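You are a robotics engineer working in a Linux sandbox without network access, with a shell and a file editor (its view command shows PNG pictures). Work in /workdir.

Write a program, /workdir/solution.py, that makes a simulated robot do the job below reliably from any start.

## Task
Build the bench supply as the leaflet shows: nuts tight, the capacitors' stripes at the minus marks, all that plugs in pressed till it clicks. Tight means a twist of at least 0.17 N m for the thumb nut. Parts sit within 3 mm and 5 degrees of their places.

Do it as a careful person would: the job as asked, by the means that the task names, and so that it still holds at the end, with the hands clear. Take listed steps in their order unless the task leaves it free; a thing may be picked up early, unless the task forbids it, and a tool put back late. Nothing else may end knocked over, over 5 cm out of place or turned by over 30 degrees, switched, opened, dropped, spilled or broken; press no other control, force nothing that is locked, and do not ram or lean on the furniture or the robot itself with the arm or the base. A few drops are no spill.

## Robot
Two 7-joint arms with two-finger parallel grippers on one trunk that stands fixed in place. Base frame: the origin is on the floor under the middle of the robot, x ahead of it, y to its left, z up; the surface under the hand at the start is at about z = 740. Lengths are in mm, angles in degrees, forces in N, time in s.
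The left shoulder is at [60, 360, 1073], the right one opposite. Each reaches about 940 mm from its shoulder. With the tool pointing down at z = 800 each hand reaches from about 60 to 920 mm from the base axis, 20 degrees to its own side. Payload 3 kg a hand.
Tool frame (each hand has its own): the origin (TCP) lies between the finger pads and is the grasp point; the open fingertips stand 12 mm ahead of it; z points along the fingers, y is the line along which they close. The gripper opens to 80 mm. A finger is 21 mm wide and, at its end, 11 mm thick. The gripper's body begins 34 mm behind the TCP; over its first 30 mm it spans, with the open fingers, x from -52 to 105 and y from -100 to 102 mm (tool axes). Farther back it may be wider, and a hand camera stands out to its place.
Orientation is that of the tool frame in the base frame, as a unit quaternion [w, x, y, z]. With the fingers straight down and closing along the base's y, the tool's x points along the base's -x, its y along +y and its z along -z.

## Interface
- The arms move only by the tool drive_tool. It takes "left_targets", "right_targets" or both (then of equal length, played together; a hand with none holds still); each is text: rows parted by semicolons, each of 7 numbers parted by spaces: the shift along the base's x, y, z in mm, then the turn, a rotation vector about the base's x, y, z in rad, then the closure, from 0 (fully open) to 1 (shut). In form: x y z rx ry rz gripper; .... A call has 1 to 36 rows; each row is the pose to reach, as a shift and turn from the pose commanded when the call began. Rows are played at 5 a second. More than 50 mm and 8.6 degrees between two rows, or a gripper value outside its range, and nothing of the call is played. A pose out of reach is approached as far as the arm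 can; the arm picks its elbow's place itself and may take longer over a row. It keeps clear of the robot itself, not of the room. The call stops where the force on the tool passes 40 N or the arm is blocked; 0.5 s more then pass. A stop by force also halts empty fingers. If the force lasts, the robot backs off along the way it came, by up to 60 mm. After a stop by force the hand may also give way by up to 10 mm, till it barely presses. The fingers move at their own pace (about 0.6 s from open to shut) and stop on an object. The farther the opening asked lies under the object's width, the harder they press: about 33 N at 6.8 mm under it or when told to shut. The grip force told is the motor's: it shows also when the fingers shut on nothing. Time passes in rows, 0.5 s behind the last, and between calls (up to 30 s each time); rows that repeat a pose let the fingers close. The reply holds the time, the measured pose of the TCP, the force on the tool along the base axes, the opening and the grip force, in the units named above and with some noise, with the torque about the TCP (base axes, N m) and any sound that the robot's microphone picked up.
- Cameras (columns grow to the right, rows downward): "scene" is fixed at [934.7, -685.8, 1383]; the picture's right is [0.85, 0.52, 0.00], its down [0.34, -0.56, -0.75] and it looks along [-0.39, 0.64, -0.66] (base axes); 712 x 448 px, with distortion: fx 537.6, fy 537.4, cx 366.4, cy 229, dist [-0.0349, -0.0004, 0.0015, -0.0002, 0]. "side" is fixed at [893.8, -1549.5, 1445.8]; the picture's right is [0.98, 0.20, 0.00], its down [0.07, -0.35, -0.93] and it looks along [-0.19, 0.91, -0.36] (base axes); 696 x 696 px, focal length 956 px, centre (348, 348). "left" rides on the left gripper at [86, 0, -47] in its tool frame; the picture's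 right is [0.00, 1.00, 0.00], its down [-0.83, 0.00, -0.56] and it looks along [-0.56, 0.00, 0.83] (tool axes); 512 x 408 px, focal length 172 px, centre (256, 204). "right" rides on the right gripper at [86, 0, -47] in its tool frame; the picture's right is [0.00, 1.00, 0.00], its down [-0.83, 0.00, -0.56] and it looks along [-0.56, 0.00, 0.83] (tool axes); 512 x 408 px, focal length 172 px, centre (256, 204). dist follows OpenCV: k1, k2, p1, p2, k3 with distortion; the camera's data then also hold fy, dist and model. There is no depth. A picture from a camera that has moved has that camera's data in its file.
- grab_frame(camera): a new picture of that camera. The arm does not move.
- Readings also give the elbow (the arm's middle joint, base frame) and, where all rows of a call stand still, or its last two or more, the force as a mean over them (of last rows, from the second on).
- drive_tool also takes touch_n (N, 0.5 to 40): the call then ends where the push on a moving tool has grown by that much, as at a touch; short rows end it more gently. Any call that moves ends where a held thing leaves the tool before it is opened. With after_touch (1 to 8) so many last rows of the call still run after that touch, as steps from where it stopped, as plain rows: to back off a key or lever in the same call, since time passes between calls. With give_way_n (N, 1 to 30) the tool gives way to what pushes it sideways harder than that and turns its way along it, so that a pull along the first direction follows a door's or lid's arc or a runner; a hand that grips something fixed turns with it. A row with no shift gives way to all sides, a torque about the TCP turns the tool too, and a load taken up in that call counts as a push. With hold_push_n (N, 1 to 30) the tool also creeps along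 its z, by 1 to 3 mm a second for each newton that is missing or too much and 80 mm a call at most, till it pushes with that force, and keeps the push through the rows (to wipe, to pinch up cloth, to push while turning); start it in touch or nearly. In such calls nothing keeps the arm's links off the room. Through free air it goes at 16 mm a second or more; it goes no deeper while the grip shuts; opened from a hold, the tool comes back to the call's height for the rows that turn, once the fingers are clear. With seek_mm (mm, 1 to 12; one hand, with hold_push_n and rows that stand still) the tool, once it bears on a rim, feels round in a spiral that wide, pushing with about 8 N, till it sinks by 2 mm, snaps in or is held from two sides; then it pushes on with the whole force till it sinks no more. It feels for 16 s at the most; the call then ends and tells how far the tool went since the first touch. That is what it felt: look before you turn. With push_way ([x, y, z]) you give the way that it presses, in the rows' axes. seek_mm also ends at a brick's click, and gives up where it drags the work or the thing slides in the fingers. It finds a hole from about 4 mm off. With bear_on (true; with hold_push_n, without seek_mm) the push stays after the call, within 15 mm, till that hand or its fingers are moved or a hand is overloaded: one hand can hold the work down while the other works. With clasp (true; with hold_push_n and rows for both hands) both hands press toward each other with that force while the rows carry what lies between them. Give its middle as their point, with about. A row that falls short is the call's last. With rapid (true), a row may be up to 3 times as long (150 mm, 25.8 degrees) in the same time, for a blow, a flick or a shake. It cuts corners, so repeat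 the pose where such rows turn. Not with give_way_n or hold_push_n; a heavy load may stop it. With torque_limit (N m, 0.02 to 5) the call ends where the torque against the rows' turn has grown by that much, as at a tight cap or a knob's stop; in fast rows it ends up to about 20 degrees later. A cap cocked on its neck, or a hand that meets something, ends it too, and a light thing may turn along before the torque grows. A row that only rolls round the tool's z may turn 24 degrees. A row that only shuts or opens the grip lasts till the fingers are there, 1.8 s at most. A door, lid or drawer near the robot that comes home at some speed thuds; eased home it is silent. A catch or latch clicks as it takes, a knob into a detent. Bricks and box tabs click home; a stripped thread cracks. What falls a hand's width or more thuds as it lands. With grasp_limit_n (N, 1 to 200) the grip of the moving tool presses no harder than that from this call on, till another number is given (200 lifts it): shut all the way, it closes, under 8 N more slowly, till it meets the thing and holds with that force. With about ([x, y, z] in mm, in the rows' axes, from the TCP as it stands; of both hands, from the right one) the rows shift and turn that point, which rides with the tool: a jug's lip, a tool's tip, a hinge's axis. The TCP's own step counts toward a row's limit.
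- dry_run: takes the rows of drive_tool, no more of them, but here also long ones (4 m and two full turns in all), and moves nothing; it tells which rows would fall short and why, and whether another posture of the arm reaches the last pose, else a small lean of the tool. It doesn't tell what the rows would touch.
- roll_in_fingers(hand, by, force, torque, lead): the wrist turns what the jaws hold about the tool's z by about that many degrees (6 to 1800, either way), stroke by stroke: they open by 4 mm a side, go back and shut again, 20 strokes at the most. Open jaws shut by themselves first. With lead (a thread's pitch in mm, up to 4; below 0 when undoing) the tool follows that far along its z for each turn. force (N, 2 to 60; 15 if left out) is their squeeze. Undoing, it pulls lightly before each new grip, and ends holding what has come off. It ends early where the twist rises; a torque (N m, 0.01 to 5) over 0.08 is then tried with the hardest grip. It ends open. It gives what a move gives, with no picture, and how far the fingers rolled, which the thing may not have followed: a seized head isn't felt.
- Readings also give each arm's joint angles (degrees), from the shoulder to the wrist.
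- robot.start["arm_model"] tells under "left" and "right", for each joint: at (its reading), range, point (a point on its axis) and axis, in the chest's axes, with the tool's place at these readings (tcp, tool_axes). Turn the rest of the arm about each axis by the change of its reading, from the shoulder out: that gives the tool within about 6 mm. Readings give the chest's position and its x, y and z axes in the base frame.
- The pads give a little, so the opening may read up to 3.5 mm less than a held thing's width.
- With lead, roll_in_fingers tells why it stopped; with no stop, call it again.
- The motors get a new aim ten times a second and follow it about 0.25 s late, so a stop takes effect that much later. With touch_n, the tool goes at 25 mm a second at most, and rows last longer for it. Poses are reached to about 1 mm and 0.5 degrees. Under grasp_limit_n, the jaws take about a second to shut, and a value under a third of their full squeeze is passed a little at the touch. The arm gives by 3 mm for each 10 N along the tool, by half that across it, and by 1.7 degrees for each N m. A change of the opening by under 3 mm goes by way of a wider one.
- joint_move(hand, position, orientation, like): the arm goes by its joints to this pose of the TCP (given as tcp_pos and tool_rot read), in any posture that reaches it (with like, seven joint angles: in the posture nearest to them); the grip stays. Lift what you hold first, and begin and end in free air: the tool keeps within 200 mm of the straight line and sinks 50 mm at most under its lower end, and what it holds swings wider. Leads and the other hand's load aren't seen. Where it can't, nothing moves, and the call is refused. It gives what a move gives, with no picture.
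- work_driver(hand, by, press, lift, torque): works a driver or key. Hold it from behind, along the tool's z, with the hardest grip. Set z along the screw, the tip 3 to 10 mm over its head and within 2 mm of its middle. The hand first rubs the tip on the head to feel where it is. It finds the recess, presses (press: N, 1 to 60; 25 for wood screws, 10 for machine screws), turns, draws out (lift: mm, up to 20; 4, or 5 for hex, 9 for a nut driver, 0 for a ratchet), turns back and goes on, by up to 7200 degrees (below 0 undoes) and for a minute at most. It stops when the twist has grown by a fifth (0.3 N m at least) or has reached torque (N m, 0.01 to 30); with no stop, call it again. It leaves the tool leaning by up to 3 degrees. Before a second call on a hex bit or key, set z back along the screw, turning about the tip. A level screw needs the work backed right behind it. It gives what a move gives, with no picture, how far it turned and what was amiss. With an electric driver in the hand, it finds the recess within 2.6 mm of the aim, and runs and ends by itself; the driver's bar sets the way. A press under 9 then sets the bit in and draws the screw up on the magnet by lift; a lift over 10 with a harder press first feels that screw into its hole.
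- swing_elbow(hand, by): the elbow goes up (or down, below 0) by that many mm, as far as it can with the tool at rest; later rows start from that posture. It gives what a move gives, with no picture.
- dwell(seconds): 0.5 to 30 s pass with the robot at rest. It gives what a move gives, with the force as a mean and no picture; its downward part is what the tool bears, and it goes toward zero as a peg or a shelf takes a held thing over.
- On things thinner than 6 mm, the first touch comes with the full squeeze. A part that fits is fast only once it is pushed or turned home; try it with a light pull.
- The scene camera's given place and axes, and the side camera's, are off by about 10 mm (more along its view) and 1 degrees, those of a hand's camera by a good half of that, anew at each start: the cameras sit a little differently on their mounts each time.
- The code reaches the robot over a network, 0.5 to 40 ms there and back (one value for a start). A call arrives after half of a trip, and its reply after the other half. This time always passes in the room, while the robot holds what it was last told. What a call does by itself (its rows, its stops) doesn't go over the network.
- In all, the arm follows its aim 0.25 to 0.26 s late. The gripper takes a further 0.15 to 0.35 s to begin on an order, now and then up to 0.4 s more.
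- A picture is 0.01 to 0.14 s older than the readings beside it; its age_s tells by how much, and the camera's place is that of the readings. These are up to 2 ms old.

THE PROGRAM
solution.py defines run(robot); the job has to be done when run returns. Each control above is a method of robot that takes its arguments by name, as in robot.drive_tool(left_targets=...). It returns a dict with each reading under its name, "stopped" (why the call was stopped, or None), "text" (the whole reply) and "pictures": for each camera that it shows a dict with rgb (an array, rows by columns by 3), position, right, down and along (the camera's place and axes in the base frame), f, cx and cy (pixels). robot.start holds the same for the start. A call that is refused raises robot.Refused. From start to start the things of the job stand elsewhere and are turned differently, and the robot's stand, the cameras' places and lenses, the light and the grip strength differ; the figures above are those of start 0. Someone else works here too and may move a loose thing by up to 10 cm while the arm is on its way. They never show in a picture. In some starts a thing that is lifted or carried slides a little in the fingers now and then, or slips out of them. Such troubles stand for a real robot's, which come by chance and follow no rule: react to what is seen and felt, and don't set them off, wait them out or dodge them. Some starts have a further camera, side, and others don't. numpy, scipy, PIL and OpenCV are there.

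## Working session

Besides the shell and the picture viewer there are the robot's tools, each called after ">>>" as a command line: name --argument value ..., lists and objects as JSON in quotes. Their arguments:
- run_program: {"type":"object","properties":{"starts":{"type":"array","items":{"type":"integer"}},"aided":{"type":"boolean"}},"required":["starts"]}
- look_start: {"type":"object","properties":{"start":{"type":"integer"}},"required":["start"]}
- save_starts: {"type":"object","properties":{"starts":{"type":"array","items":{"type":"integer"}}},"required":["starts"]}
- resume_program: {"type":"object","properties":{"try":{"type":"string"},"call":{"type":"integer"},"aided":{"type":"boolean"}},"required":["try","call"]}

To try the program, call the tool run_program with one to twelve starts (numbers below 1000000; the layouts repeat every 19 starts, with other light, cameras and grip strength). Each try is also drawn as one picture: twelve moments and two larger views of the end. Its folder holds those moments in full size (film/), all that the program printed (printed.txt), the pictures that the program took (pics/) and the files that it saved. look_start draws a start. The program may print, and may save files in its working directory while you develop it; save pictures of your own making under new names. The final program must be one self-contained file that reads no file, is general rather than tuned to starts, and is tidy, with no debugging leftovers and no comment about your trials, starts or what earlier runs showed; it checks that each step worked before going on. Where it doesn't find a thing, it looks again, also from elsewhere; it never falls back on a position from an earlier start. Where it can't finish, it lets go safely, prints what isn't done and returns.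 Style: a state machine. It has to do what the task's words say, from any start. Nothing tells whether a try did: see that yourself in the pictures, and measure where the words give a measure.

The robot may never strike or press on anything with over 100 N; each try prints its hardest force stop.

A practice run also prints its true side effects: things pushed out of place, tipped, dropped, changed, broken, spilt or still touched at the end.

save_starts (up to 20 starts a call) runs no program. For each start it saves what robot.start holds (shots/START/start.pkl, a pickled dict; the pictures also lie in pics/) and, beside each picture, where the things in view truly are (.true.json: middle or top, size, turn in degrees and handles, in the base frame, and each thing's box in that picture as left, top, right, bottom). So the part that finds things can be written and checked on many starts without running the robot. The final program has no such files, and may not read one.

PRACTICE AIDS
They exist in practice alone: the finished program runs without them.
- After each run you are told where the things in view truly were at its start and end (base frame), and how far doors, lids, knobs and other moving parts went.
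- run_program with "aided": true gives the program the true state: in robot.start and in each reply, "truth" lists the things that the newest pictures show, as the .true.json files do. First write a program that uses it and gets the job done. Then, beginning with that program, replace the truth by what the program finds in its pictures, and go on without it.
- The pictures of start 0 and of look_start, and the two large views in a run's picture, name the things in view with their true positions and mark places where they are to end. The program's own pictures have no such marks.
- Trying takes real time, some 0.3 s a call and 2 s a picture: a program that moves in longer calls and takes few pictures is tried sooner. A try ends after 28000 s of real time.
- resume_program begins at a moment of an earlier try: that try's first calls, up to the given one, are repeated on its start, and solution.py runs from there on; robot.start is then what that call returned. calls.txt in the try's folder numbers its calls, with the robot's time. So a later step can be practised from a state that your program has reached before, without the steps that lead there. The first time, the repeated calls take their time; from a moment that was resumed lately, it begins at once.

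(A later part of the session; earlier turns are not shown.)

```bash
cd /workdir && wc -l src/* && cat dev/mk.py && cat src/a_geom.py src/b_shapes.py
```

```text
  123 src/a_geom.py
  107 src/b_shapes.py
  141 src/c_parts.py
  198 src/d_view.py
  265 src/e_find.py
  172 src/f_arm.py
  217 src/g_bench.py
  343 src/h_plan.py
  445 src/i_job.py
 2011 total
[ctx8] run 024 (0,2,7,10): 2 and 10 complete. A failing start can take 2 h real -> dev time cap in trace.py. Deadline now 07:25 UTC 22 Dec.
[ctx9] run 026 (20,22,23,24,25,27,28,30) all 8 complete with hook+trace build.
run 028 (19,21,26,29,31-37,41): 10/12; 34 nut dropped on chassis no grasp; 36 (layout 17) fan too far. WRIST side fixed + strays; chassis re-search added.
import sys,glob,base64,zlib,pickle,re
s=''.join(open(f).read() for f in sorted(glob.glob('/workdir/src/*.py')))
S=[]
for a in sys.argv[1:]:
    if a.endswith('.pkl'):
        d=pickle.load(open(a,'rb'))
        if 'key' not in d: d['key']=pickle.load(open('/workdir/shots/%s/start.pkl'%re.search(r'start(\d+)',a)[1],'rb'))['left_tcp_pos']
        S.append(d)
    else: s+='\n'+open(f'/workdir/dev/{a}.py').read()
if S: s+='\nimport base64,zlib,pickle\nSTATES=pickle.loads(zlib.decompress(base64.b64decode(%r)))\n'%base64.b64encode(zlib.compress(pickle.dumps(S)))
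open('/workdir/solution.py','w').write(s.rstrip()+'\n')
"""Builds the bench supply: a state machine that finds, picks, sets and checks each part."""
import heapq
import itertools
import math
import re
from dataclasses import dataclass, field, replace
from enum import Enum
from functools import cache, cached_property

import cv2
import numpy as np
from scipy.ndimage import maximum_filter1d
from scipy.optimize import least_squares
from scipy.spatial import ConvexHull, KDTree
from scipy.spatial.transform import Rotation

TABLE = 740.0
UP = np.array([0.0, 0.0, 1.0])


# ---------------------------------------------------------------- poses (4 x 4, mm, degrees)

def shift(x=0.0, y=0.0, z=0.0):
    pose = np.eye(4)
    pose[:3, 3] = x, y, z
    return pose


def spin(vector):
    pose = np.eye(4)
    pose[:3, :3] = Rotation.from_rotvec(vector).as_matrix()
    return pose


def turn(axis, degrees):
    i, j = {"x": (1, 2), "y": (2, 0), "z": (0, 1)}[axis]
    pose, cos, sin = np.eye(4), math.cos(math.radians(degrees)), math.sin(math.radians(degrees))
    pose[i, i], pose[i, j], pose[j, i], pose[j, j] = cos, -sin, sin, cos
    return pose


def placed(x, y, z, yaw=0.0):
    return shift(x, y, z) @ turn("z", yaw)


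def moved(values):
    """A shift along and a turn about the three axes."""
    return shift(*values[:3]) @ spin(np.radians(values[3:]))


def raised(pose, height):
    return shift(z=height) @ pose


def inverse(pose):
    back = np.eye(4)
    back[:3, :3] = pose[:3, :3].T
    back[:3, 3] = -pose[:3, 3] @ pose[:3, :3]
    return back


def carry(pose, points):
    return np.asarray(points, float) @ pose[:3, :3].T + pose[:3, 3]


def twist(start, goal):
    """The turn from start to goal, as a rotation vector in the base frame."""
    return Rotation.from_matrix(goal[:3, :3] @ start[:3, :3].T).as_rotvec()


def angle(start, goal):
    return math.degrees(np.linalg.norm(twist(start, goal)))


def distance(start, goal):
    return float(np.linalg.norm(goal[:3, 3] - start[:3, 3]))


def off_line(point, start, end):
    """How far the point is from the line that runs from start to end."""
    way = end - start
    return float(np.linalg.norm(start + way * np.clip((point - start) @ way / (way @ way + 1e-9), 0, 1) - point))


def between(start, goal, share):
    pose = spin(twist(start, goal) * share) @ start
    pose[:3, 3] = start[:3, 3] + (goal[:3, 3] - start[:3, 3]) * share
    return pose


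def yaw_of(pose):
    return math.degrees(math.atan2(pose[1, 0] - pose[0, 1], pose[0, 0] + pose[1, 1]))


def tilt_of(pose):
    return math.degrees(math.acos(np.clip(pose[2, 2], -1, 1)))


def upright(pose):
    return tilt_of(pose) < 6


def wrap(degrees, period=360.0):
    return (degrees + period / 2) % period - period / 2


def pointing_down(yaw, lean=0.0, bank=0.0):
    """Fingers down, leaning ahead by lean and aside by bank; the camera is behind them, facing yaw."""
    return turn("z", yaw) @ turn("x", bank) @ turn("y", 180 - lean)


def heading_of(tool):
    """The yaw, lean and bank that pointing_down would take for this pose of a tool."""
    return np.degrees([math.atan2(-tool[0, 1], tool[1, 1]), math.atan2(-tool[2, 0], -tool[2, 2]),
                       math.asin(np.clip(tool[2, 1], -1, 1))])


def drawn_back(tool, way):
    """The tool's pose after it has gone up this far in the plane between its fingers."""
    up = UP - tool[2, 1] * tool[:3, 1]
    return shift(*way * up / np.linalg.norm(up)) @ tool


# ---------------------------------------------------------------- shapes

def segment(start, end, spacing=3.0):
    start, end = np.array(start, float), np.array(end, float)
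    length = np.linalg.norm(end - start)
    count = int(np.clip(length / spacing, 3, 16))
    along = (np.arange(count)[:, None] + 1) / (count + 1)
    return np.hstack([start + (end - start) * along, np.tile((end - start) / length, (count, 1))])


def circle(radius, z, at=(0, 0)):
    a = np.linspace(0, 2 * np.pi, int(np.clip(radius * 3, 4, 40)), endpoint=False)
    cos, sin = np.cos(a), np.sin(a)
    return np.c_[at[0] + radius * cos, at[1] + radius * sin, 0 * a + z, -sin, cos, 0 * a]


def corners(size, at):
    return [(at[0] + i * size[0] / 2, at[1] + j * size[1] / 2)
            for i, j in ((-1, -1), (1, -1), (1, 1), (-1, 1))]


def rectangle(size, z, at=(0, 0)):
    c = corners(size, at)
    return np.vstack([segment((*c[i - 1], z), (*c[i], z)) for i in range(4)])


class Box:
    """An upright box. Edges are rows of a point and its tangent."""

    def __init__(self, size, low, high, at=(0, 0), drawn=True):
        self.size, self.low, self.high, self.at, self.drawn = size, low, high, at, drawn
        self.middle = np.array([*at, (low + high) / 2])
        self.half = np.array([*size, high - low]) / 2
        self.lines = np.vstack([rectangle(size, low, at), rectangle(size, high, at)]
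                               + [segment((*c, low), (*c, high)) for c in corners(size, at)
                                  if high - low > 5])

    def edges(self, eye):
        return self.lines

    def hides(self, points, rays, margin):
        near = (self.middle - self.half - margin - points) / rays
        far = (self.middle + self.half + margin - points) / rays
        return np.maximum(np.minimum(near, far).max(1), 0) < np.minimum(np.maximum(near, far).min(1), 1)

    def gap(self, points):
        out = np.abs(points - self.middle) - self.half
        return np.linalg.norm(np.maximum(out, 0), axis=1) + np.minimum(out.max(1), 0)

    def skin(self, spacing):
        axes = [np.linspace(-h, h, math.ceil(2 * h / spacing) + 1) for h in self.half]
        grid = np.stack(np.meshgrid(*axes), -1).reshape(-1, 3)
        return self.middle + grid[(np.abs(grid) > self.half - 1e-6).any(1)]

    def sections(self, first_yaw):
        """The yaws at which fingers can shut on it, with the length of the face they meet and its width."""
        return [(yaw, *(self.size[::-1] if yaw % 180 else self.size)) for yaw in range(0, 360, 90)]


class Cylinder:
    """An upright cylinder."""

    def __init__(self, radius, low, high, at=(0, 0), drawn=True):
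        self.radius, self.low, self.high, self.at, self.drawn = radius, low, high, at, drawn
        self.lines = np.vstack([circle(radius, low, at), circle(radius, high, at)])

    def edges(self, eye):
        way = eye[:2] - self.at
        if self.high - self.low < 5 or np.hypot(*way) <= self.radius:
            return self.lines
        bearing, spread = math.atan2(way[1], way[0]), math.acos(self.radius / np.hypot(*way))
        sides = [self.at + self.radius * np.array([math.cos(a), math.sin(a)])
                 for a in (bearing - spread, bearing + spread)]
        return np.vstack([self.lines] + [segment((*s, self.low), (*s, self.high), 2) for s in sides])

    def hides(self, points, rays, margin):
        flat = points[:, :2] - self.at
        a, b = (rays[:, :2] ** 2).sum(1), (flat * rays[:, :2]).sum(1)
        square = b * b - a * ((flat ** 2).sum(1) - (self.radius + margin) ** 2)
        root = np.sqrt(np.maximum(square, 0))
        low = (self.low - margin - points[:, 2]) / rays[:, 2]
        high = (self.high + margin - points[:, 2]) / rays[:, 2]
        enter = np.maximum(np.maximum((-b - root) / a, np.minimum(low, high)), 0)
        return (square > 0) & (enter < np.minimum(np.minimum((root - b) / a, np.maximum(low, high)), 1))

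    def gap(self, points):
        out = np.c_[np.linalg.norm(points[:, :2] - self.at, axis=1) - self.radius,
                    np.maximum(self.low - points[:, 2], points[:, 2] - self.high)]
        return np.linalg.norm(np.maximum(out, 0), axis=1) + np.minimum(out.max(1), 0)

    def skin(self, spacing):
        heights = np.linspace(self.low, self.high, math.ceil((self.high - self.low) / spacing) + 1)
        return np.vstack([circle(self.radius, z, self.at)[:, :3] for z in heights])

    def sections(self, first_yaw):
        return [(first_yaw + yaw, 0, 2 * self.radius) for yaw in range(0, 360, 20)]


def hidden(solids, points, eye, margin):
    rays = eye - points
    rays[np.abs(rays) < 1e-6] = 1e-6
    out = np.zeros(len(points), bool)
    for solid in solids:
        out |= solid.hides(points, rays, margin)
    return out
```

```bash
cd /workdir && cat src/c_parts.py src/d_view.py
```

```text
# ---------------------------------------------------------------- the parts

SIGHTS = Rotation.random(500, random_state=0).apply(UP)


def spread_over(rows, count):
    return rows[np.linspace(0, len(rows) - 1, count).astype(int)]


@dataclass(eq=False)
class Kind:
    """A part's shape about the middle of the face it sits on; x runs along the chassis.

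    The first solid is its body. face holds points of its top that have its colour: log red/green,
    log blue/green and log brightness, all against the bench; coats are the colours of its sides,
    where they differ. It looks the same again when turned by period (0: round).
    """
    name: str
    solids: list
    face: np.ndarray
    colour: tuple
    marks: list = field(default_factory=list)
    period: float = 0.0
    coats: tuple = ()

    def edges(self, eye):
        """The edges that show from this eye."""
        edges = np.vstack([s.edges(eye) for s in self.solids if s.drawn] + self.marks)
        return edges[~hidden(self.solids, edges[:, :3], eye, -0.25)]

    @cached_property
    def middle(self):
        return (self.skin.min(0) + self.skin.max(0)) / 2

    @cached_property
    def span(self):
        return float(np.linalg.norm(self.skin - self.middle, axis=1).max())

    @cached_property
    def core(self):
        """Some points well inside the body."""
        skin = self.solids[0].skin(4.0)
        return spread_over(skin + 0.3 * (skin.mean(0) - skin), 24)

    @cached_property
    def looks(self):
        """For each of the SIGHTS, an equal number of the edges that show from there."""
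        return np.array([spread_over(self.edges(self.middle + 150 * sight), 56) for sight in SIGHTS])

    @cached_property
    def skin(self):
        return np.vstack([solid.skin(4.0) for solid in self.solids])

    @cached_property
    def outline(self):
        """The level edges that show from straight above."""
        edges = np.vstack([s.lines[s.lines[:, 2] == s.high] for s in self.solids if s.drawn] + self.marks)
        return edges[~hidden(self.solids, edges[:, :3], 1e4 * UP, -0.25)]

    @cached_property
    def pins(self):
        """How far its pins stand out; without any it can stand on the bench."""
        return max(0.0, -self.skin[:, 2].min())

    @cached_property
    def radius(self):
        return float(np.linalg.norm(self.skin[:, :2], axis=1).max())


@dataclass(eq=False)
class Thing:
    """A part in the room. Once it is built in, base is the thing that it sits on."""
    kind: Kind
    pose: np.ndarray
    base: "Thing" = None

    def skin(self):
        return carry(self.pose, self.kind.skin)

    def gap(self, points):
        local = carry(inverse(self.pose), points)
        return np.min([solid.gap(local) for solid in self.kind.solids], axis=0)


def pins(spread):
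    return [Cylinder(1.5, -7, 0, (0, y)) for y in (-spread, spread)]


TALL_STUD, SHORT_STUDS = (-95, 44), ((-117, -43), (43, -43))
FUSE_HOLDER, SINK_SEAT, FAN_SLOT = (-42, 45), (-3, 45), (43, 45)
PANEL_SLOTS = ((101, -66), (101, 66))
SOCKETS = (-45, -15, 14, 44)
WINDOW, SHAFTS = (0, 36), ((0, -9.7), (0, -46.7))
WHITE, BLACK, WOOD = (0.03, -0.03, 0.1), (0.02, 0.08, -1.1), (0.28, -0.42, 0.0)

CHASSIS = Kind("chassis", [
    Box((270, 154.4), 6.5, 9), *[Box((270, 2.8), 6.5, 18, (0, y)) for y in (-78.6, 78.6)],
    Cylinder(3, 9, 69, TALL_STUD), *[Cylinder(2.5, 9, 42, at) for at in SHORT_STUDS],
    Cylinder(8.8, 9, 43, FUSE_HOLDER), Box((24.1, 48.1), 9, 17, SINK_SEAT),
    Box((22.2, 52), 9, 22, FAN_SLOT), *[Box((52, 12), 9, 17, at) for at in PANEL_SLOTS]],
    rectangle((150, 40), 9, (-10, -20)), (-0.26, 0.2, -0.3), [circle(30, 9.4, TALL_STUD)], 360)
BOARD = Kind("board", [Box((186, 56), 0, 2), Box((116.2, 22.2), 2, 10), Box((20, 9), 2, 11, (-78, -22))],
             rectangle((130, 50), 2), (-0.64, -0.34, -0.75),
             [circle(3.4, 2, (x, 0)) for x in (-80, 80)]
             + [circle(2.5, 10, (x, y)) for x in SOCKETS for y in (-5, 5)], 360)
PANEL = Kind("panel", [Box((56.4, 140.3), 40, 42.8), *[Box((39.6, 3), 0, 40, (0, y)) for y in (-66, 66)],
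                       *[Cylinder(3, 43, 56, at, drawn=False) for at in SHAFTS]],
             rectangle((46, 130), 43), (0.04, -0.13, 0.3), [rectangle((35.8, 30.3), 42.8, WINDOW)], 360)
STAND = Kind("board's stand", [Box((186, 56), 0, 12)], rectangle((130, 8), 12), WOOD, [], 180)
LOW_RACK = Kind("low rack", [Box((150, 40), 0, 11)], rectangle((130, 34), 11), WOOD,
                [circle(2.7, 11.5, at) for at in corners((138, 28), (0, 0))], 180)
HIGH_RACK = Kind("high rack", [Box((150, 56), 0, 32)], rectangle((80, 46), 32), WOOD,
                 [circle(2.7, 32.5, at) for at in corners((138, 44), (0, 0))], 180)
TEST_RIG = Kind("test rig", [Box((99, 92), 12, 46), Box((136, 113), 0, 12, drawn=False)],
                rectangle((88, 80), 46), (0.0, 0.12, -0.8), [], 180)
SPACER = Kind("spacer", [Cylinder(7, 0, 14)], circle(5.2, 14), WHITE, [circle(3.4, 13.7), circle(3.4, 0.3)])
RING = Kind("transformer", [Cylinder(29.2, 7, 24), Cylinder(24, 0, 30, drawn=False)],
            circle(20, 30), (0.6, -0.47, -0.55))
DISC = Kind("clamp disc", [Cylinder(21.8, 0, 2), Cylinder(8.7, 2, 12)], circle(16, 2), WHITE, [circle(4, 11.7), circle(4, 0)])
NUT = Kind("thumb nut", [Cylinder(12, 7, 15.6), Cylinder(8, 0, 7)],
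           circle(7.5, 15.6), (0.22, -0.75, -0.5), [circle(3.5, 15.6), circle(3.5, 0)])
CAPACITOR = Kind("capacitor", [Cylinder(10.9, 0.5, 34.5), *pins(5)], circle(5, 34.5), (0.02, 0.03, -0.15),
                 [circle(8.8, 34.7)], coats=((0.55, -0.08, -0.6),))
RECTIFIER = Kind("rectifier", [Box((19.6, 21.4), 0.3, 13.7), *pins(5)], circle(7, 13.7), BLACK, [circle(2.6, 13.7)], 180)
RELAY = Kind("relay", [Box((19.6, 25.6), 0.3, 21.7), *pins(5)], circle(6, 21.7), (-0.68, 0.45, -0.45), [], 180)
FUSE = Kind("fuse carrier", [Cylinder(8.2, 0, 12.8), Cylinder(4, -27, 0)],
            circle(4, 12.8), (0.19, -1.08, -0.2))
SINK = Kind("heat sink", [Box((29.8, 49.8), 0, 44.7, drawn=False), *pins(15),
                          *[Box((29.8, 1.5), 0, 44.7, (0, y)) for y in (-24.15, 24.15)]],
            rectangle((1, 40), 44.7), (0.02, 0.04, -0.2),
            [segment((3 * x, 6.04 * fin + y, 44.7), (14.9 * x, 6.04 * fin + y, 44.7))
             for x in (-1, 1) for y in (-0.75, 0.75) for fin in range(-3, 4)]
            + [segment((x, 6.04 * fin + 1, 44.7), (x, 6.04 * fin + 5, 44.7))
               for x in (-2.5, 2.5) for fin in range(-4, 4)], 180)
FAN = Kind("fan", [Box((12, 41), 0, 41)], rectangle((4, 30), 41), BLACK, [], 180)
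METER = Kind("meter", [Box((42.7, 37), 16, 28.3), Box((33.5, 28), 0, 16)], circle(11, 28.3), WHITE,
             [rectangle((37.3, 30.2), 28.4)], 180, (WHITE, BLACK))
RED_KNOB = Kind("red knob", [Cylinder(10.1, 0.5, 16.6)], circle(6, 16.6), (1.1, 0.0, -0.7), [circle(3.5, 0.5)])
BLUE_KNOB = Kind("blue knob", [Cylinder(10.1, 0.5, 16.6)], circle(6, 16.6), (-0.5, 0.6, -0.6), [circle(3.5, 0.5)])


# ---------------------------------------------------------------- pictures

class View:
    """One picture of a hand camera, with the hand's pose and opening at that moment."""

    def __init__(self, picture, tool, opening, mount, bench_colour):
        self.rgb = np.ascontiguousarray(picture["rgb"])
        self.colours = self.rgb.astype(np.float32)
        self.focal = picture["f"]
        self.centre = np.array([picture["cx"], picture["cy"]]) - 0.5
        self.told = shift(*picture["position"])
        self.told[:3, :3] = Rotation.from_matrix(
            np.stack([picture["right"], picture["down"], picture["along"]], 1)).as_matrix()
        self.tool, self.opening, self.hand = tool, opening, HAND_BODY + fingers(opening)
        self.bench_colour = bench_colour
        self.remount(mount)

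    def remount(self, mount):
        self.pose = self.told @ mount
        self.eye = self.pose[:3, 3]
        self.open = np.pad(np.ones(np.array(self.rgb.shape[:2]) - 8, np.uint8), 4)
        for solid in self.hand:
            pixels = self.project(carry(self.tool, solid.skin(20.0))).clip(-1e4, 1e4)
            cv2.fillConvexPoly(self.open, cv2.convexHull(pixels.astype(np.int32)), 0)

    def project(self, points):
        local = (points - self.eye) @ self.pose[:3, :3]
        return local[..., :2] / np.maximum(local[..., 2:], 1.0) * self.focal + self.centre

    def shows(self, pixels):
        """Which pixels lie in the picture and off the hand."""
        return cv2.remap(self.open, pixels.astype(np.float32), None, cv2.INTER_NEAREST) > 0

    def worth(self, points):
        """Near and steep views of a place count for more."""
        way = (self.eye - points).astype(np.float32)
        return (200 * way[..., 2] / np.einsum("...i,...i", way, way)) ** 2

    def clear(self, points, things=()):
        """Which points neither the hand nor one of the things hides."""
        pixels = self.project(points)
        free = ((pixels >= 5) & (pixels < np.array(self.rgb.shape[1::-1]) - 5)).all(-1)
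        middle = points.mean(0)
        spread = np.linalg.norm(points - middle, axis=1).max()
        near = [t for t in things if off_line(t.pose[:2, 3], middle[:2], self.eye[:2]) < t.kind.radius + spread]
        for solids, pose in [(self.hand, self.tool)] + [(t.kind.solids, t.pose) for t in near]:
            back = inverse(pose)
            free &= ~hidden(solids, carry(back, points), carry(back, self.eye), 0.8)
        return free

    def sample(self, pixels):
        return cv2.remap(self.colours, pixels.astype(np.float32), None, cv2.INTER_CUBIC)

    def tones(self, colours):
        """Colours of this picture, in the terms in which a kind of part has them."""
        red, green, blue = np.moveaxis(np.log(colours.clip(0) + 4), -1, 0)
        return np.stack([red - green, blue - green, (red + green + blue) / 3], -1) - self.bench_colour


HAND_BODY = (Box((64, 204), -100, -34), Box((24, 36), -90, -42, (-42, 0)))


@cache
def fingers(opening):
    """The fingers in the tool frame."""
    return tuple(Box((21, outer - inner), low, high, (0, side * (opening + inner + outer) / 2))
                 for inner, outer, low, high in ((0, 11, -8, 12), (2, 17, -16, -2), (4, 22, -24, -10), (4, 27, -34, -20))
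                 for side in (-1, 1))


def calibrate(views):
    """Finds how the camera really sits on its hand, from points seen in several of the views."""
    sift, found = cv2.SIFT_create(contrastThreshold=0.02, enable_precise_upscale=True), []
    mask = np.full(views[0].rgb.shape[:2], 255, np.uint8)
    mask[250:, :200] = mask[250:, 320:] = mask[350:] = 0
    for view in views:
        keys, looks = sift.detectAndCompute(cv2.cvtColor(view.rgb, cv2.COLOR_RGB2GRAY), mask)
        rays = np.c_[(np.array([k.pt for k in keys]) - view.centre) / view.focal, np.ones(len(keys))]
        found.append((rays, np.sqrt(looks / looks.sum(1, keepdims=True))))
    pairs = [(i, j, found[i][0][a.queryIdx], found[j][0][a.trainIdx])
             for i, j in itertools.combinations(range(len(views)), 2)
             for a, b in cv2.BFMatcher().knnMatch(found[i][1], found[j][1], k=2)
             if a.distance < 0.72 * b.distance]
    first, second, rays_a, rays_b = map(np.array, zip(*pairs))

    def misses(x):
        poses = np.array([view.told for view in views]) @ moved(x)
        one, two = poses[first], poses[second]
        a = np.einsum("nij,nj->ni", one[:, :3, :3], rays_a)
        b = np.einsum("nij,nj->ni", two[:, :3, :3], rays_b)
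        base, normal = two[:, :3, 3] - one[:, :3, 3], np.cross(a, b)
        lines = np.c_[np.einsum("nij,ni->nj", one[:, :3, :2], np.cross(b, base)),
                      np.einsum("nij,ni->nj", two[:, :3, :2], np.cross(base, a))]
        depths = [(np.cross(base, ray) * normal).sum(1) / ((normal ** 2).sum(1) + 1e-12) for ray in (b, a)]
        error = (base * normal).sum(1) / (np.linalg.norm(lines, axis=1) + 1e-9) * views[0].focal
        return error, (np.minimum(*depths) > 40) & (depths[0] < 1500), one[:, :3, 3] + a * depths[0][:, None]

    x, scale = np.zeros(6), np.array([6, 6, 6, 1.1, 1.1, 1.1])
    for limit in (8, 3, 1.5, 0.8, 0.6):
        error, ahead, points = misses(x)
        good = ahead & (np.abs(error) < limit)
        x = least_squares(lambda x: np.r_[misses(x)[0][good], 0.2 * x / scale], x,
                          loss="soft_l1", f_scale=limit / 4, x_scale=scale).x
    return moved(x), points[good]


def edge_pixels(view, kind, pose, others):
    """The model's edge points that this view shows: points, pixels and normals in the picture."""
    edges = kind.edges(carry(inverse(pose), view.eye))
    if upright(pose):
        edges = edges[edges[:, 2] > -0.1]
    if not len(edges):
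        return np.zeros((3, 0, 3))
    points = carry(pose, edges[:, :3])
    pixels = view.project(points)
    tangents = view.project(carry(pose, edges[:, :3] + 0.1 * edges[:, 3:])) - pixels
    lengths = np.linalg.norm(tangents, axis=1)
    keep = view.clear(points, others) & (lengths > 0.015)
    normals = tangents[keep][:, ::-1] * (1, -1) / lengths[keep, None]
    return edges[keep, :3], pixels[keep], normals


def nearest_edges(view, pixels, normals, reach):
    """How far along each normal the picture has an edge, and how strong it is."""
    steps = np.arange(-reach - 1.5, reach + 1.6, 0.5)
    lines = pixels[:, None] + steps[None, :, None] * normals[:, None]
    across = (normals[:, ::-1] * (-1, 1))[:, None]
    profile = sum(view.sample(lines + k * across) for k in (-1, 0, 1)) / 3
    slope = np.linalg.norm(profile[:, 3:] - profile[:, :-3], axis=2)
    offsets = (steps[3:] + steps[:-3]) / 2
    peaks = (slope[:, 1:-1] >= slope[:, 2:]) & (slope[:, 1:-1] >= slope[:, :-2])
    best = (np.sqrt(slope[:, 1:-1]) * peaks * np.exp(-0.5 * (offsets[1:-1] / reach) ** 2)).argmax(1) + 1
    rows = np.arange(len(pixels))
    before, top, after = (slope[rows, best + k] for k in (-1, 0, 1))
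    fine = np.clip(0.25 * (before - after) / np.minimum(before - 2 * top + after, -1e-6), -0.5, 0.5)
    return offsets[best] + fine, top * peaks[rows, best - 1]


def match_edges(kind, pose_at, freedom, views, others, reaches):
    """Finds the values x at which the model, at pose_at(x, view), lies on the edges in the views.

    freedom tells how far each value may stray. Returns x and which edge points are borne out.
    """
    x, prior = np.zeros(len(freedom)), np.diag(0.5 / np.square(freedom))
    for reach in reaches:
        slopes, errors, strengths = [], [], []
        for view in views:
            points, pixels, normals = edge_pixels(view, kind, pose_at(x, view), others)
            if len(points) < 5:
                continue
            error, strength = nearest_edges(view, pixels, normals, reach)
            nudged = [view.project(carry(pose_at(x + 0.01 * unit, view), points)) for unit in np.eye(len(x))]
            slopes.append(((np.array(nudged) - pixels) * normals).sum(2).T / 0.01)
            errors.append(error)
            strengths.append(strength)
        if not errors:
            return x, np.zeros(1, bool)
        slope, error = np.vstack(slopes), np.concatenate(errors)
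        trust, step = np.clip((np.concatenate(strengths) - 8) / 25, 0, 1), 0 * x
        for _ in range(6):
            weight = trust / (1 + ((error - slope @ step) / (0.3 * reach)) ** 2) ** 2
            step = np.linalg.solve(slope.T @ (slope * weight[:, None]) + prior,
                                   slope.T @ (weight * error) - prior @ x)
        x = x + step
    return x, (np.abs(error - slope @ step) < 0.8) & (trust > 0.1)


def fit(kind, pose, views, others=(), freedom=None, axes=None, reaches=(4, 3, 2, 1.5, 1.5)):
    """The pose near this one that the views bear out best, and the share of its edges that they do.

    freedom tells how far it may shift along and turn about the axes; without it, it stays standing.
    """
    freedom = np.array(freedom or (20, 20, 0, 0, 0, 20 if kind.period or not upright(pose) else 0), float)
    axes = shift(*carry(pose, kind.middle)) if axes is None else axes
    local, free = inverse(axes) @ pose, np.eye(6)[freedom > 0]

    def pose_at(x, _):
        return axes @ moved(x @ free) @ local

    x, borne_out = match_edges(kind, pose_at, freedom[freedom > 0], views, others, reaches)
    return pose_at(x, None), float(borne_out.mean())


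def evidence(kind, pose, views, others):
    """How many of the model's edge points the views bear out at this pose, less those they do not."""
    borne_out = match_edges(kind, lambda x, _: pose @ shift(*x), (0.1,) * 3, views, others, (1.5,))[1]
    return float((borne_out - 0.45).sum())


def refine_mount(views, thing):
    """The last correction to a camera's mount, from a known thing that stands on the bench."""
    def pose_at(x, view):
        return view.pose @ inverse(view.pose @ moved(x[:6])) @ thing.pose @ placed(x[6], x[7], 0, x[8])

    freedom = (1, 1, 2, 0.2, 0.2, 0.2, 20, 20, 20)
    return moved(match_edges(thing.kind, pose_at, freedom, views, (), (4, 3, 2, 1.5, 1.5, 1.5))[0][:6])
```

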